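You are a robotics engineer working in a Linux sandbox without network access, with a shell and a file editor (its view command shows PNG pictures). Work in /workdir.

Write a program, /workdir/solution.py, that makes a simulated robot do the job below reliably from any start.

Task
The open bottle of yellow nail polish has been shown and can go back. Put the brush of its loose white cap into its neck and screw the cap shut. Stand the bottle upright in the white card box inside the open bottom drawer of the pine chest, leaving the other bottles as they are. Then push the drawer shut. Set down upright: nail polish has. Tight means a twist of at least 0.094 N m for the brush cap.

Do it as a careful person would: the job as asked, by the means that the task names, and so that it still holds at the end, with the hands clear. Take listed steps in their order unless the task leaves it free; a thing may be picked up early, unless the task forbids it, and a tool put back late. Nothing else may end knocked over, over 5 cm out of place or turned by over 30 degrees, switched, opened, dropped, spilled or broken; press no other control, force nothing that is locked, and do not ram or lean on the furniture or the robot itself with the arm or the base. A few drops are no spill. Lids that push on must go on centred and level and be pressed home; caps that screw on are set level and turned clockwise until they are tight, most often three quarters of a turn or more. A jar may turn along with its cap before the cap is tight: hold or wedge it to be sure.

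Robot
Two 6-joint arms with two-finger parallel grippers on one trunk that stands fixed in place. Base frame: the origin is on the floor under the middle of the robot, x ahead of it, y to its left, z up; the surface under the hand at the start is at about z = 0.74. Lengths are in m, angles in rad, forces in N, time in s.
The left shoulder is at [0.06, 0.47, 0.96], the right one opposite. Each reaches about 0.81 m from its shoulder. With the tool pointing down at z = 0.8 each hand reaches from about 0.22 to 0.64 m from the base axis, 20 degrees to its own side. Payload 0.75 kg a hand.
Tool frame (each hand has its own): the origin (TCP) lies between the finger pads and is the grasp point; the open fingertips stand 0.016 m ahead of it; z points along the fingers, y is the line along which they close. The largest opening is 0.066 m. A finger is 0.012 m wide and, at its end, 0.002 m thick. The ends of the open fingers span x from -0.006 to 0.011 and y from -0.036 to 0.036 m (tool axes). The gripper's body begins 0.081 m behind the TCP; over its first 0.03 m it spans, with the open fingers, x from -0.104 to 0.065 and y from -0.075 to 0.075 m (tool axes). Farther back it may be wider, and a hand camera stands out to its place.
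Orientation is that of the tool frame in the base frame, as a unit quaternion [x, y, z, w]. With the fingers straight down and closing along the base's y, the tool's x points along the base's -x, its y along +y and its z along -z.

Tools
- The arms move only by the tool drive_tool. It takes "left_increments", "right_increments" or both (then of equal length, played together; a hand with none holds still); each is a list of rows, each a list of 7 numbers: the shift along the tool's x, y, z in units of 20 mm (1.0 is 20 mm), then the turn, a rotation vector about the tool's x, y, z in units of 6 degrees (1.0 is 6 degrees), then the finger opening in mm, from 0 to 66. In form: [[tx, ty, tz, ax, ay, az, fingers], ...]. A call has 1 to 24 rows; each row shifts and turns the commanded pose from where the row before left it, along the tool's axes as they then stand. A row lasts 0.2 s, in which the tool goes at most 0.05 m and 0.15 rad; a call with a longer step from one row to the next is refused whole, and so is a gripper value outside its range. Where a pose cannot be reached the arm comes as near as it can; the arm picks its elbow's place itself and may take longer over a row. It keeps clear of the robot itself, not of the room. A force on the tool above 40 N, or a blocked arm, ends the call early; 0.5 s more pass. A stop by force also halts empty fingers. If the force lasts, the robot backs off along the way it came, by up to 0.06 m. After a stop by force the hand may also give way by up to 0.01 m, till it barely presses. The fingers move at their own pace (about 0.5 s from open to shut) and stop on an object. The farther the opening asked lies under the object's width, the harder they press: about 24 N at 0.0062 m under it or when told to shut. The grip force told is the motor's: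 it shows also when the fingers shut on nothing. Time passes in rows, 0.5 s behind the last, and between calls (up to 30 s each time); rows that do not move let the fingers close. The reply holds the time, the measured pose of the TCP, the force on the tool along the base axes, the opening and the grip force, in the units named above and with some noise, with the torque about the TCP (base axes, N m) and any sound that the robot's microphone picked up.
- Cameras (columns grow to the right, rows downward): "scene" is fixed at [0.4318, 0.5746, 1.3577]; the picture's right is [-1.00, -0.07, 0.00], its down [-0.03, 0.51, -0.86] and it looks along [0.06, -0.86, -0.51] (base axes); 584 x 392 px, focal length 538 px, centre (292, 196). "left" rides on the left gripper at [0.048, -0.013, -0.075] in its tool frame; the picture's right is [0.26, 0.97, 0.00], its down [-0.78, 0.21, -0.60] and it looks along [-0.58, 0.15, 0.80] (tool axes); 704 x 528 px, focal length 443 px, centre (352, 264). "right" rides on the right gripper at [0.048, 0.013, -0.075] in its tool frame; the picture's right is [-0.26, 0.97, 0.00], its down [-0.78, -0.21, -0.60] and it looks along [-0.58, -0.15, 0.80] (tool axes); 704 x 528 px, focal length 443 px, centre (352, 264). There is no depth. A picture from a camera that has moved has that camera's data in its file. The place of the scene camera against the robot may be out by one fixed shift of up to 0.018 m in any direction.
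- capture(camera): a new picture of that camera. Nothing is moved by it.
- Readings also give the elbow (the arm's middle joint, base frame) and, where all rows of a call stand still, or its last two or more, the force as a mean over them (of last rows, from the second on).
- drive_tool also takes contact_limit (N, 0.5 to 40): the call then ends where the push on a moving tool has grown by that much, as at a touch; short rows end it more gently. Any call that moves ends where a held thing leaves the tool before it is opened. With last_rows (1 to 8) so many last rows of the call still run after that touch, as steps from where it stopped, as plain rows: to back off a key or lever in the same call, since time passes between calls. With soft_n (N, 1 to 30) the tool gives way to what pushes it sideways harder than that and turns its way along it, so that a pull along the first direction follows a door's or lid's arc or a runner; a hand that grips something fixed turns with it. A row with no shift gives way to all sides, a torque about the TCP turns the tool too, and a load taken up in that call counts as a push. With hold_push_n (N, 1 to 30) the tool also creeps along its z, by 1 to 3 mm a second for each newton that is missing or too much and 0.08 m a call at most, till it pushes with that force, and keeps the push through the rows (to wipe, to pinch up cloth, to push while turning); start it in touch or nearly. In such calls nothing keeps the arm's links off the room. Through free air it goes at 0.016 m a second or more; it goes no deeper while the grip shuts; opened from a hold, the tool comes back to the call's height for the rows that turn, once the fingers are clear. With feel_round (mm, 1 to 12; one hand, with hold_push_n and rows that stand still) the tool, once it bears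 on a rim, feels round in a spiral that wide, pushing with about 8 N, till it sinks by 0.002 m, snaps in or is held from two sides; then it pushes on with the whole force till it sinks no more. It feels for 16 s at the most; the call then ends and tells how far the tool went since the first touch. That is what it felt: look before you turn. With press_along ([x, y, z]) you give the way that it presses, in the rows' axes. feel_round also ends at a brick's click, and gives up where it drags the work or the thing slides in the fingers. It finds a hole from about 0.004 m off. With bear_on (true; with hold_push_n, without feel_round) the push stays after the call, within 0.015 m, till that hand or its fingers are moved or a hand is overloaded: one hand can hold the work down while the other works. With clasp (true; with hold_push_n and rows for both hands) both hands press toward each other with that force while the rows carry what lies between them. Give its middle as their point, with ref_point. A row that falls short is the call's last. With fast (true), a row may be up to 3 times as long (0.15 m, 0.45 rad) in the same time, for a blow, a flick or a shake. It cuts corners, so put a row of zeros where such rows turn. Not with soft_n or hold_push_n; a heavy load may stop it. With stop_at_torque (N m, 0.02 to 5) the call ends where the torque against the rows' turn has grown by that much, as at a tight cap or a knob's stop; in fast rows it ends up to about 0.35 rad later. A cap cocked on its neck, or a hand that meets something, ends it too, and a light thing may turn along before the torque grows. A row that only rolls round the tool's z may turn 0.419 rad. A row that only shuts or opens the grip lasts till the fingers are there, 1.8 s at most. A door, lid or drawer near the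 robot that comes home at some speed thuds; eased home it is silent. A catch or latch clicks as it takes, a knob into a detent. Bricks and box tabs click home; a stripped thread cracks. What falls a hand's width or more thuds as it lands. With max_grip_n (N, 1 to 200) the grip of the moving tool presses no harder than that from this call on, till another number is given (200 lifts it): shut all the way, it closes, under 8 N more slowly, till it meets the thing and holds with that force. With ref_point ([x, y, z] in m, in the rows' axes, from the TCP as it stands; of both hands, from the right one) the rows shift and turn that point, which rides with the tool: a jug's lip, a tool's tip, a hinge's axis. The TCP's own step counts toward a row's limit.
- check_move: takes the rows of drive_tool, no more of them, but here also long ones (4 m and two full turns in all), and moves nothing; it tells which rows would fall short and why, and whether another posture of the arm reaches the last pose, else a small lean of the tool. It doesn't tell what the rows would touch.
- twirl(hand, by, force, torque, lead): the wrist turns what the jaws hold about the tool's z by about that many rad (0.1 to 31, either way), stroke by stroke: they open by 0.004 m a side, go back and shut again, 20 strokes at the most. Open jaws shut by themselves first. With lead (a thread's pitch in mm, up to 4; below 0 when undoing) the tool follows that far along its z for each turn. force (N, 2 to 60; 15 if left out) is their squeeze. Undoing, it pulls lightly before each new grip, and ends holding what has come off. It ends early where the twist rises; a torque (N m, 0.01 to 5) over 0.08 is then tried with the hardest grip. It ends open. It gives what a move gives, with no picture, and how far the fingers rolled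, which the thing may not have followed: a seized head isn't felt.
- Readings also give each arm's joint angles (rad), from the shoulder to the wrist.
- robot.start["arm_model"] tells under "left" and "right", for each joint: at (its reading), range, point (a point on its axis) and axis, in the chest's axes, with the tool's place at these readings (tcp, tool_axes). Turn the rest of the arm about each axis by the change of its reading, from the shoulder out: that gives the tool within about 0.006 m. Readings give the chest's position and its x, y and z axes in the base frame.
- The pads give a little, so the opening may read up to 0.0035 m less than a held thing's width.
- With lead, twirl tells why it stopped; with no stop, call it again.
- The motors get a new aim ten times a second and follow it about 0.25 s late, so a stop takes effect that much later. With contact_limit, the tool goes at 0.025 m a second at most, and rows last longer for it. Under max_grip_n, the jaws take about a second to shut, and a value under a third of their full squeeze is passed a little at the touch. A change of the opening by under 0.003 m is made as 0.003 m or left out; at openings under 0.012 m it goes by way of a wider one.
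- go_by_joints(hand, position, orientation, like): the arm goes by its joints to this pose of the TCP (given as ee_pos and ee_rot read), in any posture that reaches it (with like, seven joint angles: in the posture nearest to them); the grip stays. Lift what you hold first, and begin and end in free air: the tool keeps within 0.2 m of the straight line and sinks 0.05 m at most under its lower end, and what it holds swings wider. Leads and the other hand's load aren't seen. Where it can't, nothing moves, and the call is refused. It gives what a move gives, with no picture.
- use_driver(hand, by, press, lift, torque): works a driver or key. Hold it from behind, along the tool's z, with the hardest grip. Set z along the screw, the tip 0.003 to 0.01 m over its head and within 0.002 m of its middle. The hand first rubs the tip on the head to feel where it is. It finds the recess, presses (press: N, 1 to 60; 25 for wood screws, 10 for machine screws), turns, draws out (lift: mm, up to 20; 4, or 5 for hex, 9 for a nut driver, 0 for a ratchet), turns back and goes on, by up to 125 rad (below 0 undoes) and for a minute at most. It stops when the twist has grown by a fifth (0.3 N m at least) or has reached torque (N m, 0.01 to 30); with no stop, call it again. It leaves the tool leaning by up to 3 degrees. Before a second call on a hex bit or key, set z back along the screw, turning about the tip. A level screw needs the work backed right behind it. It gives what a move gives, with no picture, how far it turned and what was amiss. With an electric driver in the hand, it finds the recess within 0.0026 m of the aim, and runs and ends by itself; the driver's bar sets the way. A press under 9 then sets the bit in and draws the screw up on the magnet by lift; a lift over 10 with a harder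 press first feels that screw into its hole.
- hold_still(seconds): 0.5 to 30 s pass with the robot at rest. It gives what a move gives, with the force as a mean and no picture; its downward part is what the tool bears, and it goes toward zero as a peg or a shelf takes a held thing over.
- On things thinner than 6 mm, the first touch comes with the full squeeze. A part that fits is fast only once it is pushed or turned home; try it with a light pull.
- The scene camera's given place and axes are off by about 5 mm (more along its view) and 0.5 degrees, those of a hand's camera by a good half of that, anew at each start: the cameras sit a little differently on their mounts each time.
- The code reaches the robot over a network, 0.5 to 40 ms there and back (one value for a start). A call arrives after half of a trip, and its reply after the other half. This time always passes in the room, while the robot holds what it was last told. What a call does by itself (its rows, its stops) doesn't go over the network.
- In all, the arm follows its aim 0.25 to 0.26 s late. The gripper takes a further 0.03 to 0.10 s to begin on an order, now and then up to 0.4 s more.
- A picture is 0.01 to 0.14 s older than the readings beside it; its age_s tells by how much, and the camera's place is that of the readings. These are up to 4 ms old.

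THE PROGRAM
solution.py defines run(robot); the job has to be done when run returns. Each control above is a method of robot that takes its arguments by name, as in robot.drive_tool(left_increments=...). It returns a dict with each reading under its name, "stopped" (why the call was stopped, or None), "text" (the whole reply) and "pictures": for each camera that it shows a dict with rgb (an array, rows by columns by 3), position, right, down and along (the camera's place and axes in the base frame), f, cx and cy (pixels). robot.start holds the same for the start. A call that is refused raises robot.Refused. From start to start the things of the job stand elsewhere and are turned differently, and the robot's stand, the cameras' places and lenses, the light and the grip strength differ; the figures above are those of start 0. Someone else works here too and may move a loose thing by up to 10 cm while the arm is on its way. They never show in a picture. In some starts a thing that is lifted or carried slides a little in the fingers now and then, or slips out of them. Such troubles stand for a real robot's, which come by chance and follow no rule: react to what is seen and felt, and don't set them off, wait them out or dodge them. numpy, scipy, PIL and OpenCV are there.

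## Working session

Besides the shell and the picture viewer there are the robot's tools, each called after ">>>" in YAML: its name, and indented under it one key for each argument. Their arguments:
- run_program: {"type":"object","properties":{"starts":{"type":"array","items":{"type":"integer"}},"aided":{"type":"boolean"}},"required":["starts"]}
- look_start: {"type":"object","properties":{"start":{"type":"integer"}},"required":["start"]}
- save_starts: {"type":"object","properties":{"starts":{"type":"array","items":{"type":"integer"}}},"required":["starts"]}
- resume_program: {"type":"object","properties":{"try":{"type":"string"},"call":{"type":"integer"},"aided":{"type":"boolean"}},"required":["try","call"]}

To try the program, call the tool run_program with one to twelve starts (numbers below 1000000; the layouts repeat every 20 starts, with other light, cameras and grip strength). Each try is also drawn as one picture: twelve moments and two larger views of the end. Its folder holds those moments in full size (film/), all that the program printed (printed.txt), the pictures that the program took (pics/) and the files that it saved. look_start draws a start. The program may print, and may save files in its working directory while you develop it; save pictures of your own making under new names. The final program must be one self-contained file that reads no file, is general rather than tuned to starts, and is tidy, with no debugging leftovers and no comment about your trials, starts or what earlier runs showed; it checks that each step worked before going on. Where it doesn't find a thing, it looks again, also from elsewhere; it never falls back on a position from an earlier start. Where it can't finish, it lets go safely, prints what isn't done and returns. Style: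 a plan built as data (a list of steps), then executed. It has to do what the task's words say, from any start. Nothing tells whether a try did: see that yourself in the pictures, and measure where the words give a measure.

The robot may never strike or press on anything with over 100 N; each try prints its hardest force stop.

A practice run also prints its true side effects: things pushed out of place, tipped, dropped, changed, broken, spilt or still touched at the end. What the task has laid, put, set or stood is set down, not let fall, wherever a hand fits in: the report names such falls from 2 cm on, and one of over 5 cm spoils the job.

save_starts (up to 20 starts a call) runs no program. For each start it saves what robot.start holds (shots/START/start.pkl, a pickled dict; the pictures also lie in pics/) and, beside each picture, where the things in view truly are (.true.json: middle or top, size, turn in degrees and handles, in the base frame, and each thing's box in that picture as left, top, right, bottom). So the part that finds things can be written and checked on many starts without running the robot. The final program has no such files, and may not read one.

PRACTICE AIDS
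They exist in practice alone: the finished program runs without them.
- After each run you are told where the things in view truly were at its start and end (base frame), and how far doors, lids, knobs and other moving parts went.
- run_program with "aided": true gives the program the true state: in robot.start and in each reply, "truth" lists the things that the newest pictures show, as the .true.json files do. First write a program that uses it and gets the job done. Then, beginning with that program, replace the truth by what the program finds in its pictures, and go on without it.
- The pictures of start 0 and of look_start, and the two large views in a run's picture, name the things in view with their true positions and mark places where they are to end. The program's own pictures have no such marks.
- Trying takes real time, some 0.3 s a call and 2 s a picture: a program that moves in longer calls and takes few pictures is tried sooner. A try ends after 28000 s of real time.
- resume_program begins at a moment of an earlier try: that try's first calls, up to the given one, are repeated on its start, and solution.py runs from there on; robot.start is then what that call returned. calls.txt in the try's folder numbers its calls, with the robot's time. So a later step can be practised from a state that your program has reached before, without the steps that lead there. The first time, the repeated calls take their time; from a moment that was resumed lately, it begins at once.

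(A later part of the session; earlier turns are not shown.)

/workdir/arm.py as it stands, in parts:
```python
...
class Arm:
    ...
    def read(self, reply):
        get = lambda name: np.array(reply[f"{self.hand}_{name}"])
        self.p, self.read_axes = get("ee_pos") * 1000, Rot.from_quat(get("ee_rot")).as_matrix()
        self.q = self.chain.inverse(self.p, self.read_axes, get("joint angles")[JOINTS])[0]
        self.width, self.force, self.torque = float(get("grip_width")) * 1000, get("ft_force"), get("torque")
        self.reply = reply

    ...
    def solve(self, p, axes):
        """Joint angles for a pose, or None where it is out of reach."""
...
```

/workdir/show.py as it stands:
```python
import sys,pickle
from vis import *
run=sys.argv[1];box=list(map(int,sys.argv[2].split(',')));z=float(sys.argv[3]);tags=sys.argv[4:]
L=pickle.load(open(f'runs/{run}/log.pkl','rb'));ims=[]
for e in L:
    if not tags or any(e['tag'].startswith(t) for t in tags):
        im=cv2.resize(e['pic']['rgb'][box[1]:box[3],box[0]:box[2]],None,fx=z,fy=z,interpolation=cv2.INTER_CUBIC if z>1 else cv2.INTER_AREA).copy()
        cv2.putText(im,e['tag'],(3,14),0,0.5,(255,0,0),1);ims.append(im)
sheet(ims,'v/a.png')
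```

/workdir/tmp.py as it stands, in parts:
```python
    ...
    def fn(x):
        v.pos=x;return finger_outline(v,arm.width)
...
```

View /workdir/v/a.png

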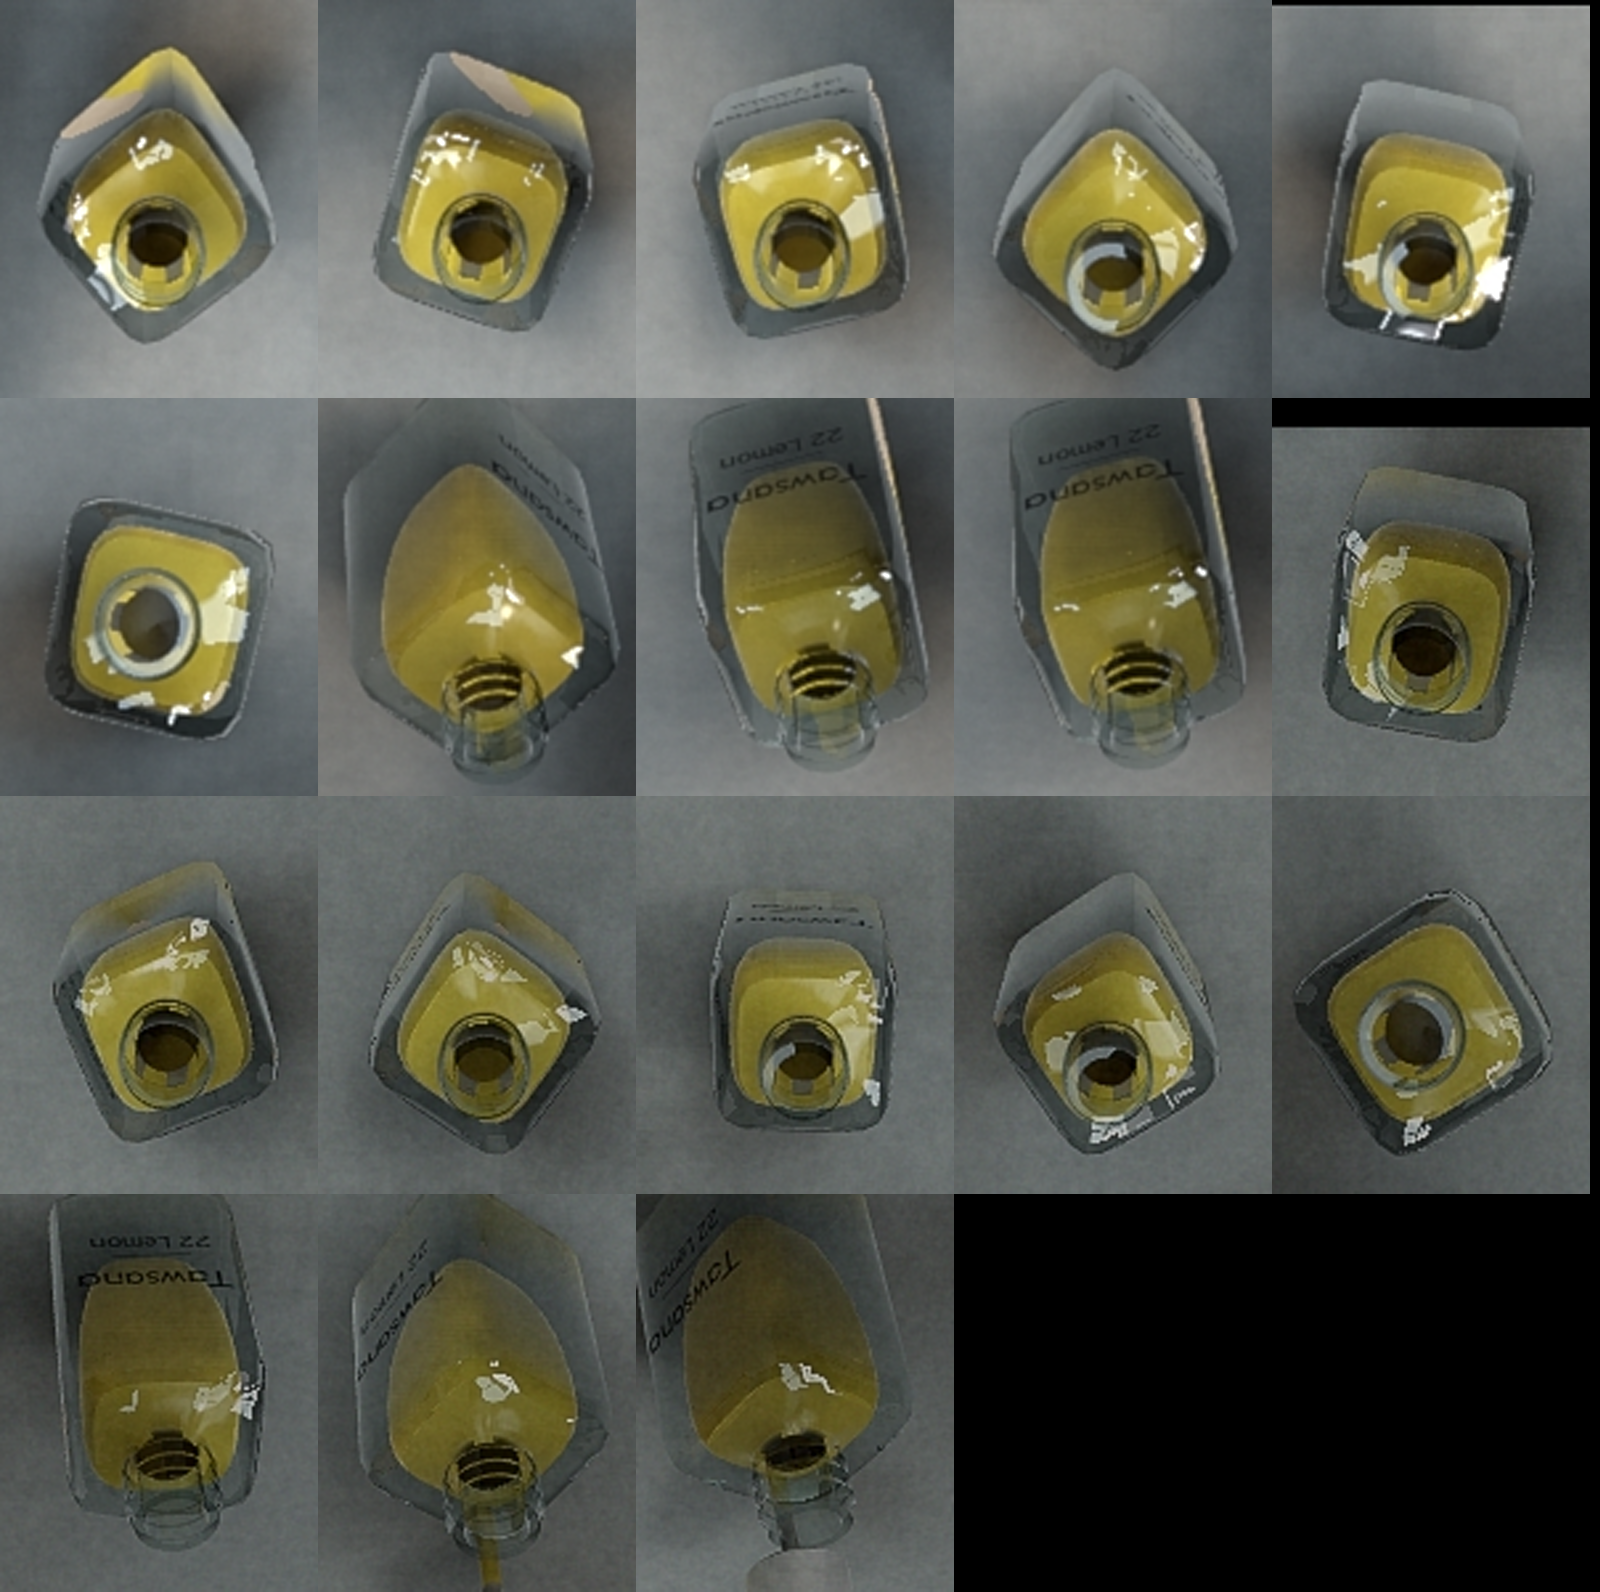

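```bash
cd /workdir && mkdir -p old && mv a?.py a1?.py e?.py e1?.py ctl.py lib0.py tmp.py old/ && cp vis.py old/vis_old.py && cat > p0_head.py <<'E'
"""Cap the yellow nail polish, put it in the card box of the open drawer and shut the drawer.

Lengths are in mm and angles in rad, in the base frame as each arm reads it.
"""
import itertools
from collections import namedtuple

import cv2
import numpy as np
from scipy import ndimage
from scipy.spatial.transform import Rotation

UP = np.array([0.0, 0.0, 1.0])
TABLE = 740.0

Pose = namedtuple("Pose", "at axes")


class Trouble(Exception):
    """A step did not work out."""


# ---------------------------------------------------------------- geometry

def unit(vector):
    vector = np.asarray(vector, float)
    return vector / np.linalg.norm(vector, axis=-1, keepdims=True)


def turn(vector):
    return Rotation.from_rotvec(vector).as_matrix()


def rotvec(matrix):
    return Rotation.from_matrix(matrix).as_rotvec()


def upright(at, yaw=0.0):
    return Pose(np.array(at, float), turn(UP * yaw))


def down(yaw, pitch=0.0):
    """Tool axes with the fingers down; the side away from the camera faces `yaw`, and `pitch` tips the fingers that way."""
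    return turn(UP * yaw) @ turn([0, -pitch, 0]) @ np.diag([-1.0, 1.0, -1.0])


def place(pose, points):
    return pose.at + np.asarray(points, float) @ pose.axes.T


def local(pose, points):
    return (np.asarray(points, float) - pose.at) @ pose.axes


def heading(vector):
    return float(np.arctan2(vector[1], vector[0]))


def lean(pose):
    """Degrees by which a thing is off upright."""
    return float(np.degrees(np.arccos(np.clip(pose.axes[2, 2], -1, 1))))


def wrap(angle, period=2 * np.pi):
    return (angle + period / 2) % period - period / 2


def ring(radius, z, power=2.0, count=48):
    """A circle, or with a higher power a rounded square."""
    angle = np.linspace(0, 2 * np.pi, count, endpoint=False)
    flat = np.c_[np.cos(angle), np.sin(angle)]
    flat /= (np.abs(flat) ** power).sum(1, keepdims=True) ** (1 / power)
    return np.c_[radius * flat, np.full(count, z)]


def block(*spans):
    return np.array(list(itertools.product(*spans)), float)


E
cat > p1_vision.py <<'E'
# ---------------------------------------------------------------- fitting outlines to pictures

ANY_EDGE, DARK_INSIDE, LIGHT_INSIDE, YELLOW_INSIDE = range(4)
Fit = namedtuple("Fit", "pose score")


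class View:
    """A picture with its camera's pose. `screens` are convex things that hide parts of it."""

    def __init__(self, picture):
        self.rgb = cv2.GaussianBlur(picture["rgb"].astype(np.float32), (0, 0), 0.7)
        self.focal, self.centre = picture["f"], np.array([picture["cx"], picture["cy"]]) - 0.5
        axes = Rotation.from_matrix(np.c_[picture["right"], picture["down"], picture["along"]]).as_matrix()
        self.camera = Pose(np.array(picture["position"]) * 1000, axes)
        self.clear = np.zeros(self.rgb.shape[:2], np.uint8)
        self.clear[3:-3, 3:-3] = 1

    def pixels(self, points):
        seen = local(self.camera, points)
        return self.centre + self.focal * seen[..., :2] / np.maximum(seen[..., 2:], 1.0)

    def at_height(self, pixels, z):
        flat = (np.asarray(pixels, float) - self.centre) / self.focal
        ray = np.concatenate([flat, np.ones_like(flat[..., :1])], -1) @ self.camera.axes.T
        return self.camera.at + ray * (z - self.camera.at[2]) / ray[..., 2:]

    def sample(self, pixels, image=None):
        grid = np.asarray(pixels, np.float32).reshape(len(pixels), -1, 2)
        values = cv2.remap(self.rgb if image is None else image, grid[..., 0], grid[..., 1], cv2.INTER_LINEAR,
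                           borderMode=cv2.BORDER_REPLICATE)
        return values.reshape(*np.shape(pixels)[:-1], -1)

    def shows(self, pixels):
        return self.sample(pixels, self.clear)[..., 0] > 0

    def screen(self, points):
        """Mark the part of the picture that a convex thing hides."""
        hull = cv2.convexHull(np.round(self.pixels(points)).astype(np.int32))
        cv2.fillConvexPoly(self.clear, hull, 0)
        cv2.polylines(self.clear, [hull], True, 0, 6)

    def curve(self, points, count, kind=ANY_EDGE):
        """Marks along a line in space: points, normals in the picture (to the left of its way) and kind of edge."""
        points = np.asarray(points, float)
        steps = np.diff(self.pixels(points), axis=0)
        length = np.linalg.norm(steps, axis=1) + 1e-9
        along = (np.arange(count) + 0.5) / count * length.sum()
        i = np.searchsorted(np.cumsum(length), along)
        part = 1 + (along - np.cumsum(length)[i]) / length[i]
        return (points[i] + part[:, None] * (points[i + 1] - points[i]),
                steps[i][:, ::-1] * [1, -1] / length[i, None], np.full(count, kind))

    def silhouette(self, cloud, count, kind=ANY_EDGE):
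        hull = cv2.convexHull(self.pixels(cloud).astype(np.float32), returnPoints=False).ravel()
        return self.curve(cloud[np.r_[hull, hull[0]]], count, kind)


def joined(*marks):
    return tuple(np.concatenate(part) for part in zip(*marks))


def contrast(change, kinds):
    """How well a change of colour, from inside to outside, suits each kind of edge."""
    light = change.mean(-1)
    yellow = change[..., 2] - change[..., :2].mean(-1)
    return np.choose(kinds, [np.sqrt((change ** 2).mean(-1)), light, -light, yellow]).clip(0)


def find_edges(view, pixels, normals, kinds, reach):
    """How far along its normal the edge of each mark lies, and how clear it is (0 to 1)."""
    way = np.arange(-reach - 1, reach + 1.01, 0.5)
    line = pixels[:, None] + way[:, None] * normals[:, None]
    profile = sum(view.sample(line + aside * (normals[:, ::-1] * [1, -1])[:, None]) for aside in (-1, 0, 1)) / 3
    slope, way = contrast(profile[:, 2:] - profile[:, :-2], kinds[:, None]), way[2:-2]
    before, here, after = slope[:, :-2], slope[:, 1:-1], slope[:, 2:]
    peaks = here * ((here >= before) & (here >= after) & view.shows(line[:, 2:-2]))
    best = np.arange(len(pixels)), np.argmax(peaks * np.exp(-0.5 * (way / reach) ** 2), 1)
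    bend = np.minimum(before[best] - 2 * here[best] + after[best], -1e-6)
    return way[best[1]] + 0.25 * np.clip((before[best] - after[best]) / bend, -1, 1), np.minimum(peaks[best] / 5, 1)


def refine(view, outline, guess, spread, reaches=(6, 4, 3, 2, 2)):
    """Fit a thing's outline to the picture. `spread` tells how far the guess may be off: in x, y, z and about them."""
    pose, stiff = guess, 1 / np.array(spread, float) ** 2
    for reach in reaches:
        points, normals, kinds = outline(view, pose)
        pixels, seen = view.pixels(points), local(view.camera, points)
        offset, weight = find_edges(view, pixels, normals, kinds, reach)
        grad = np.c_[normals, -(normals * seen[:, :2]).sum(1) / seen[:, 2]] * view.focal / seen[:, 2:] @ view.camera.axes.T
        jac = np.c_[grad, np.cross(points - pose.at, grad)]
        gone = np.r_[pose.at - guess.at, rotvec(pose.axes @ guess.axes.T)]
        step = np.zeros(6)
        for scale in np.geomspace(reach, max(0.4, reach / 6), 5):
            trust = weight / (1 + ((offset - jac @ step) / scale) ** 2)
            step = np.linalg.solve(jac.T * trust @ jac + np.diag(stiff), jac.T * trust @ offset - stiff * gone)
        pose = Pose(pose.at + step[:3], turn(step[3:]) @ pose.axes)
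    shown = view.shows(pixels)
    return Fit(pose, float((weight * (abs(offset - jac @ step) < 1))[shown].sum() / max(shown.sum(), 0.3 * len(shown))))


def slide(view, outline, pose, reach, step=2):
    """The pose, shifted across the view by up to `reach` pixels to where its outline fits best."""
    points, normals, kinds = outline(view, pose)
    shifts = block(*[np.arange(-reach, reach + 0.1, step)] * 2)
    pixels, soft = view.pixels(points) + shifts[:, None], cv2.GaussianBlur(view.rgb, (0, 0), 0.6 * step)
    change = view.sample(pixels + 0.75 * step * normals, soft) - view.sample(pixels - 0.75 * step * normals, soft)
    shown = view.shows(pixels)
    score = ((contrast(change, kinds) / 12).clip(0, 1) * shown).sum(1) / np.maximum(shown.sum(1), 0.5 * len(points))
    return Pose(view.at_height(view.pixels(pose.at) + shifts[np.argmax(score)], pose.at[2]), pose.axes)


E
cat > off.py <<'E'
# offline helpers
import pickle,json,sys
for f in('p0_head.py','p1_vision.py','p2_things.py'):
    try: exec(open('/workdir/'+f).read())
    except FileNotFoundError: pass
np.set_printoptions(precision=2,suppress=True,linewidth=200)
def load(run,tags=()):
    out=[]
    for e in pickle.load(open(f'/workdir/runs/{run}/log.pkl','rb')):
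        if not tags or any(e['tag'].startswith(t) for t in tags):
            v=View(e['pic']);v.camera=Pose(e['pos'],e['axes']);v.tag=e['tag'];v.truth=e['truth'];v.tool=Pose(e['tcp'],e['tool']);v.width=e['width'];v.e=e;v.raw=e['pic']['rgb'];v.run=run
            if 'finger_clouds' in globals():
                for c in finger_clouds(v.width): v.screen(place(v.tool,c))
            out.append(v)
    return out
def truth(T,name):
    o=[o for o in T or [] if o['name']==name and 'centre' in o and o['centre'][0]<450e-3 and abs(o['centre'][1])<0.3]
    return o[0] if o else None
def draw(view,ptsets,box=None,zoom=4,text=''):
    allp=np.vstack(ptsets)
    if box is None: box=np.r_[allp.min(0)-12,allp.max(0)+12].astype(int)
    x0,y0,x1,y1=box; x0=int(np.clip(x0,0,690));y0=int(np.clip(y0,0,510));x1=max(x1,x0+10);y1=max(y1,y0+10)
    raw=view.raw.copy();raw[view.clear==0]=raw[view.clear==0]*[1,1,0.8]+[25,0,0]*(raw[view.clear==0].max(1,keepdims=True)<200)
    im=cv2.resize(raw[y0:y1,x0:x1],None,fx=zoom,fy=zoom,interpolation=cv2.INTER_CUBIC if zoom>=1 else cv2.INTER_AREA).copy()
    for P,col in zip(ptsets,[(255,0,0),(0,255,0),(0,80,255),(255,0,255)]*5):
        for p in np.clip(P,-3000,3000): cv2.circle(im,(int(((p[0]-x0+.5)*zoom-.5)*8),int(((p[1]-y0+.5)*zoom-.5)*8)),8,col,-1,cv2.LINE_AA,3)
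    cv2.putText(im,text,(2,12),0,0.45,(255,255,0),1)
    return im
def sheet(ims,fn='/workdir/v/a.png',W=1600):
    rows=[];cur=[];w=0
    for im in ims:
        if w+im.shape[1]>W and cur: rows.append(cur);cur=[];w=0
        cur.append(im);w+=im.shape[1]
    rows.append(cur)
    out=np.zeros((sum(max(i.shape[0] for i in r) for r in rows),max(W,max(i.shape[1] for i in ims)),3),np.uint8);y=0
    for r in rows:
        x=0
        for i in r: out[y:y+i.shape[0],x:x+i.shape[1]]=i;x+=i.shape[1]
        y+=max(i.shape[0] for i in r)
    cv2.imwrite(fn,out[...,::-1])
E
sed -i 's/^from vis import \*/from off import */' show.py
cat > p2_things.py <<'E'
def finger_clouds(opening):
    """Corners of the two fingers in the tool's frame."""
    corners = np.array([[8.2, 0, 16], [-1.65, 0, 16], [8.2, 1.83, 16], [-1.65, 1.83, 16],
                        [20, 0, -44], [20, 27.7, -44], [-19.3, 4.8, -34], [-19.3, 23, -34]])
    return [(corners + [0, opening / 2, 0]) * [1, side, 1] for side in (-1, 1)]
E
cat > b1.py <<'E'
from off import *
from scipy.optimize import least_squares
from scipy.interpolate import PchipInterpolator as PI
V=load('018_start4',['y','p'])+load('018_start0',['y','p'])+load('011_start7',['b0'])+load('010_start8',['b0'])+load('017_start7',['l80','l40','l15','l0'])
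del V[8]
# shape: core z0, a at knots, top z, power ; glass half, power, height
def core(s):
    z=np.array([s[0],s[0]+2,(s[0]+s[1])/2,s[1]-3,s[1],s[1]+s[2]]);return np.vstack([ring(a,zz,s[9]) for a,zz in zip(s[3:9],z)])
def glass(s): return np.vstack([ring(s[10]+s[13],0.3,s[11]),ring(s[10],s[12],s[11])])
S=np.array([9,35,3,5.5,7,9,9.8,9.6,7,4,12.7,6,37,0.])
def out(s,g=True):
    def f(v,p):
        a=v.silhouette(place(p,core(s)),60,YELLOW_INSIDE)
        return joined(a,v.silhouette(place(p,glass(s)),60)) if g else a
    return f
P=[]
for v in V:
    b=truth(v.truth,'nail polish bottle') or dict(centre=[.301,-.004,.909],yaw=90)
    p=upright(np.array(b['centre'])*1000-[0,0,25],np.radians(b['yaw']));v.p0=p
    p=slide(v,out(S,0),p,40);p=refine(v,out(S,0),p,[9,9,3,.02,.02,.06],[8,6,4,3]).pose;P.append(p)
def hullidx(v,cloud,count):
    h=cv2.convexHull(v.pixels(cloud).astype(np.float32),returnPoints=False).ravel();h=np.r_[h,h[0]]
    st=np.diff(v.pixels(cloud[h]),axis=0);L=np.linalg.norm(st,axis=1)+1e-9;al=(np.arange(count)+.5)/count*L.sum();i=np.searchsorted(np.cumsum(L),al);t=1+(al-np.cumsum(L)[i])/L[i]
    return h[i],h[i+1],t[:,None],st[i][:,::-1]*[1,-1]/L[i,None]
for reach in(5,4,3,3,2,2,2):
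    T=[]
    for v,p in zip(V,P):
        t=[]
        for fn,kind in((core,YELLOW_INSIDE),(glass,ANY_EDGE)):
            c=place(p,fn(S));i,j,f,n=hullidx(v,c,60);u=v.pixels(c[i]*(1-f)+c[j]*f);o,w=find_edges(v,u,n,np.full(60,kind),reach);t.append((i,j,f,n,u+o[:,None]*n,w))
        T.append(t)
    def res(x):
        s=x[:14];C=core(s),glass(s);r=[(s-S)*0.3,[(s[10]-12.7)*30]]
        for k,(v,p) in enumerate(zip(V,P)):
            d=x[14+6*k:20+6*k];q=Pose(p.at+d[:3],turn(d[3:])@p.axes)
            for c,(i,j,f,n,u,w) in zip(C,T[k]): r.append(((v.pixels(place(q,c[i]*(1-f)+c[j]*f))-u)*n).sum(1)*w)
            r.append(rotvec(q.axes@v.p0.axes.T)/[.06,.06,.1]*0.5)
        return np.concatenate(r)
    x=least_squares(res,np.r_[S,np.zeros(6*len(V))],loss='cauchy',f_scale=max(.4,reach/5),x_scale='jac',max_nfev=5).x
    S=x[:14];P=[Pose(p.at+x[14+6*k:17+6*k],turn(x[17+6*k:20+6*k])@p.axes) for k,p in enumerate(P)]
    print(S,np.median(abs(res(x))))
for v,p in zip(V,P): print(v.run,v.tag,p.at-v.p0.at,np.degrees(rotvec(p.axes@v.p0.axes.T)))
pickle.dump((S,P),open('shape.pkl','wb'))
sheet([draw(v,[v.pixels(out(S)(v,p)[0])],zoom=2.4) for v,p in zip(V,P)])
E
time python b1.py
```

```text
[ 9.01 35.01  2.98  5.53  6.98  9.04  9.82  9.61  7.03  4.09 12.54  4.43 36.85 -0.41] 0.6148381857957245
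[ 8.77 34.67  2.73  5.86  7.07  9.34  9.93  9.51  7.19  4.18 12.12  5.57 36.7  -0.23] 0.8135072664710603
[ 8.01 34.52  2.61  5.45  6.96  9.45  9.94  9.37  7.22  4.07 11.92  6.33 36.61  0.24] 0.5448696914407843
[ 8.07 34.46  2.65  5.63  7.15  9.51  9.89  9.3   7.21  4.02 11.82  6.54 36.65  0.44] 0.3970058082436706
[ 7.74 33.48  2.64  5.55  7.12  9.35  9.69  9.06  6.95  3.99 11.53  6.53 35.69  0.53] 0.9398058513014277
[ 7.34 31.51  2.6   5.32  6.81  8.8   9.12  8.52  6.4   3.96 10.8   6.61 33.69  0.56] 2.6955757494700965
[ 7.09 30.6   2.54  5.11  6.63  8.52  8.84  8.26  6.15  3.93 10.46  6.58 32.76  0.57] 1.2934466124505604
018_start4 y-1.11 [-0.54  5.17 28.04] [-0.76 -0.58 -0.39]
018_start4 y0.12 [-5.16  0.98 26.9 ] [ 1.   -1.25  0.36]
018_start4 y1.13 [-4.77 -5.76 27.14] [ 0.5  -0.05 -0.13]
018_start4 y2.14 [ 1.44 -8.7  27.39] [ 0.51  0.33 -0.06]
018_start4 y3.15 [ 6.83 -4.61 27.28] [-0.35  0.77 -0.06]
018_start4 p3.16 [ 1.52 -4.16 24.6 ] [-0.31 -0.77 -0.09]
018_start4 p2.17 [  4.73 -16.42  23.76] [5.02 1.31 0.85]
018_start4 p1.18 [ -9.27 -13.06  20.01] [-1.23  1.26  0.46]
018_start0 y-1.11 [-2.33 15.24 29.7 ] [ 1.2  -1.27 -1.79]
018_start0 y0.12 [-7.59 10.49 30.26] [ 1.03 -1.9  -2.21]
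018_start0 y1.13 [-6.24  4.47 29.36] [ 2.23 -1.39 -1.82]
018_start0 y2.14 [-0.54  1.82 28.95] [ 2.18 -0.44 -1.65]
018_start0 y3.15 [ 5.44  5.78 30.92] [ 2.46  0.35 -2.23]
018_start0 p3.16 [-3.68  7.92 27.79] [ 4.21 -0.68 -1.13]
018_start0 p2.17 [ 5.25 -9.97 23.39] [ 0.84 -0.61 -2.59]
018_start0 p1.18 [-12.64  -3.22  27.18] [ 3.72 -1.45 -0.98]
018_start0 p1.19 [-11.88  -9.75  24.06] [ 2.92 -0.84 -1.5 ]
011_start7 b0 [-9.21  4.36 26.47] [ 0.03 -0.64 -2.59]
010_start8 b0 [-6.   -0.89 24.85] [-0.57  0.02  3.96]
017_start7 l80.2 [13.33 23.8  10.04] [ 2.78 -1.45 11.64]
017_start7 l40.3 [11.64 14.14 11.49] [-4.53  1.25 13.64]
017_start7 l15.4 [11.12 13.25 10.35] [11.86  1.34 -2.57]
017_start7 l0.5 [10.16  9.36  8.3 ] [10.78  2.16 -3.94]
real	0m12.604s
user	0m15.471s
sys	0m0.197s
```

View /workdir/v/a.png

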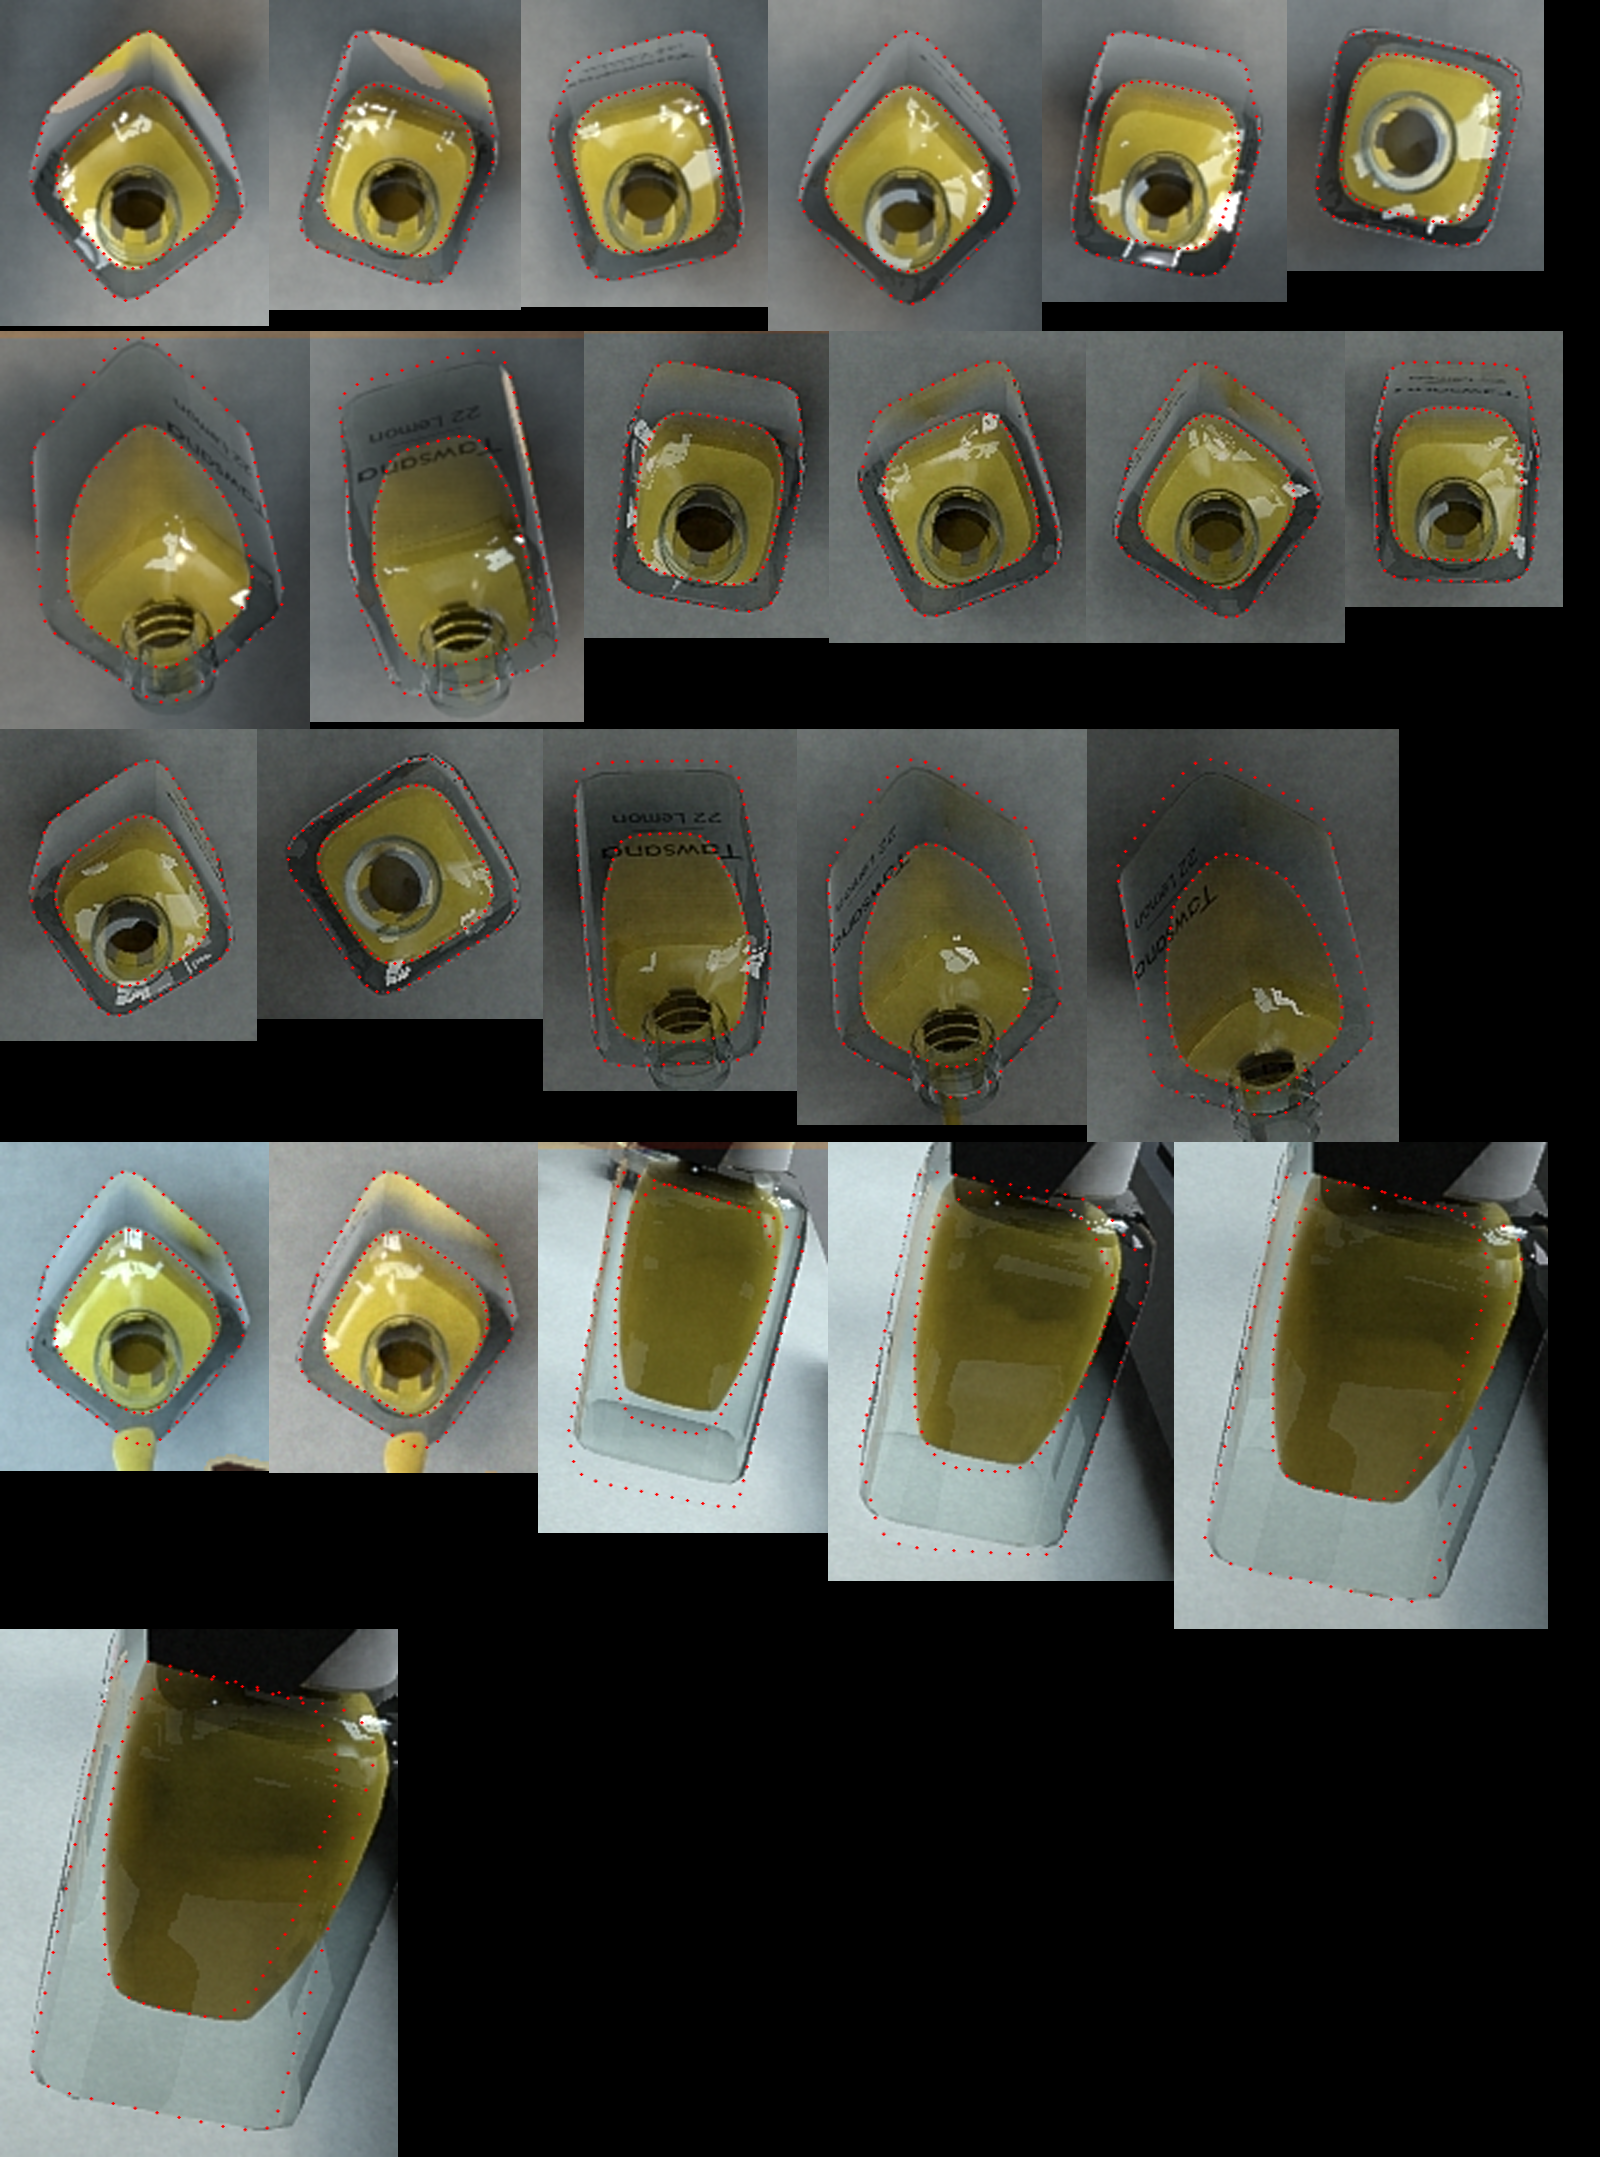

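```bash
cd /workdir && python - <<'E'
s=open('b1.py').read()
s=s.replace("S=np.array([9,35,3,5.5,7,9,9.8,9.6,7,4,12.7,6,37,0.])","S=np.array([9.5,36.2,2.8,6.4,7.6,10.1,10.6,10.0,7.5,4,12.7,6.5,38.5,0.3])")
s=s.replace("p=slide(v,out(S,0),p,40);p=refine(v,out(S,0),p,[9,9,3,.02,.02,.06],[8,6,4,3]).pose;P.append(p)",
"p=slide(v,out(S,0),p,60);p=refine(v,out(S,0),p,[9,9,9,.03,.03,.06],[12,10,8,6,4,3]).pose;P.append(p)")
s=s.replace("r=[(s-S)*0.3,[(s[10]-12.7)*30]]","r=[(s-S)*1,[(s[10]+s[13]/2-12.8)*300]]")
s=s.replace("r.append(((v.pixels(place(q,c[i]*(1-f)+c[j]*f))-u)*n).sum(1)*w)","e=((v.pixels(place(q,c[i]*(1-f)+c[j]*f))-u)*n).sum(1);r.append(np.sign(e)*sc*np.sqrt(np.log1p((e/sc)**2))*w)")
s=s.replace("loss='cauchy',f_scale=max(.4,reach/5),x_scale='jac',max_nfev=5","x_scale='jac',max_nfev=6").replace("    T=[]\n","    T=[];sc=max(.5,reach/4)\n").replace("(5,4,3,3,2,2,2)","(8,6,5,4,3,3,2,2,2)").replace("(s-S)*1,","(s-S)*3,")
open('b1.py','w').write(s)
E
time python b1.py
```

```text
[ 8.47 35.2   2.22  7.36  8.25 10.38 10.68 10.02  8.21  3.98 12.57  7.41 37.67  0.47] 1.033181993663273
[ 8.31 34.51  2.02  7.59  8.17 10.37 10.57  9.95  8.47  4.06 12.53  7.37 36.95  0.54] 0.5383177358392789
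[ 8.17 34.18  1.89  7.55  8.13 10.37 10.55  9.92  8.61  4.03 12.53  7.25 36.6   0.54] 0.37213410387851187
[ 8.1  33.95  1.87  7.53  8.13 10.34 10.55  9.93  8.77  4.03 12.51  7.1  36.53  0.57] 0.29782063297758055
[ 8.08 33.76  1.95  7.54  8.13 10.32 10.55  9.94  8.87  4.02 12.5   6.94 36.53  0.6 ] 0.2703744830912955
[ 8.07 33.54  2.01  7.53  8.12 10.3  10.55  9.98  9.    4.01 12.49  6.85 36.5   0.61] 0.2703179192938696
[ 8.04 33.4   1.95  7.54  8.14 10.28 10.54  9.99  9.15  3.99 12.47  6.73 36.59  0.66] 0.23217286065069398
[ 7.99 33.28  1.86  7.54  8.14 10.26 10.53 10.    9.28  3.97 12.44  6.64 36.64  0.72] 0.23396003797867143
[ 7.98 33.17  1.86  7.54  8.15 10.25 10.54 10.02  9.36  3.94 12.43  6.55 36.63  0.73] 0.22707114006790508
018_start4 y-1.11 [ 1.97 -1.98 -2.34] [ 0.13 -0.22 -0.2 ]
018_start4 y0.12 [ 2.11 -1.21 -2.97] [ 1.26 -0.3   0.35]
018_start4 y1.13 [ 0.84 -1.36 -3.17] [-0.15  0.61  0.07]
018_start4 y2.14 [ 0.46 -1.71 -2.8 ] [-0.39  0.24 -0.09]
018_start4 y3.15 [ 0.29 -2.45 -2.7 ] [-0.88  0.14 -0.08]
018_start4 p3.16 [ 2.06 -2.38 -3.78] [-0.16 -0.79 -0.1 ]
018_start4 p2.17 [ 0.04 -1.47 -0.42] [1.16 0.67 0.  ]
018_start4 p1.18 [ 1.48 -0.83 -2.61] [-0.8   1.06  0.57]
018_start0 y-1.11 [-0.74  9.23 -0.13] [ 1.97 -1.17 -1.92]
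018_start0 y0.12 [-0.17  9.4  -0.01] [ 1.22 -1.04 -1.84]
018_start0 y1.13 [-0.4  10.92 -1.42] [ 1.63 -0.64 -1.8 ]
018_start0 y2.14 [-1.92 13.81 -1.01] [ 5.79 -0.07 -1.92]
018_start0 y3.15 [-2.07 10.72 -0.28] [ 1.92 -0.95 -2.22]
018_start0 p3.16 [-4.25 12.23  0.3 ] [ 4.05 -0.65 -1.26]
018_start0 p2.17 [0.99 7.34 1.26] [ 1.19 -0.6  -2.45]
018_start0 p1.18 [-2.17 10.73  5.34] [ 3.46 -0.96 -1.56]
018_start0 p1.19 [0.52 7.35 6.65] [ 3.22 -1.17 -1.36]
011_start7 b0 [-1.76  2.8  -3.38] [ 0.23  0.33 -2.51]
010_start8 b0 [ 1.31 -3.24 -4.68] [-0.16  1.24  3.69]
017_start7 l80.2 [12.88  2.02  7.26] [-4.04  0.02  1.57]
017_start7 l40.3 [10.33  0.32  5.9 ] [-0.46 -0.53  4.76]
017_start7 l15.4 [9.81 2.02 6.71] [-3.21  0.08  2.75]
017_start7 l0.5 [9.52 0.16 2.44] [ 7.5  -4.93 15.56]
real	0m25.591s
user	0m31.858s
sys	0m0.210s
```

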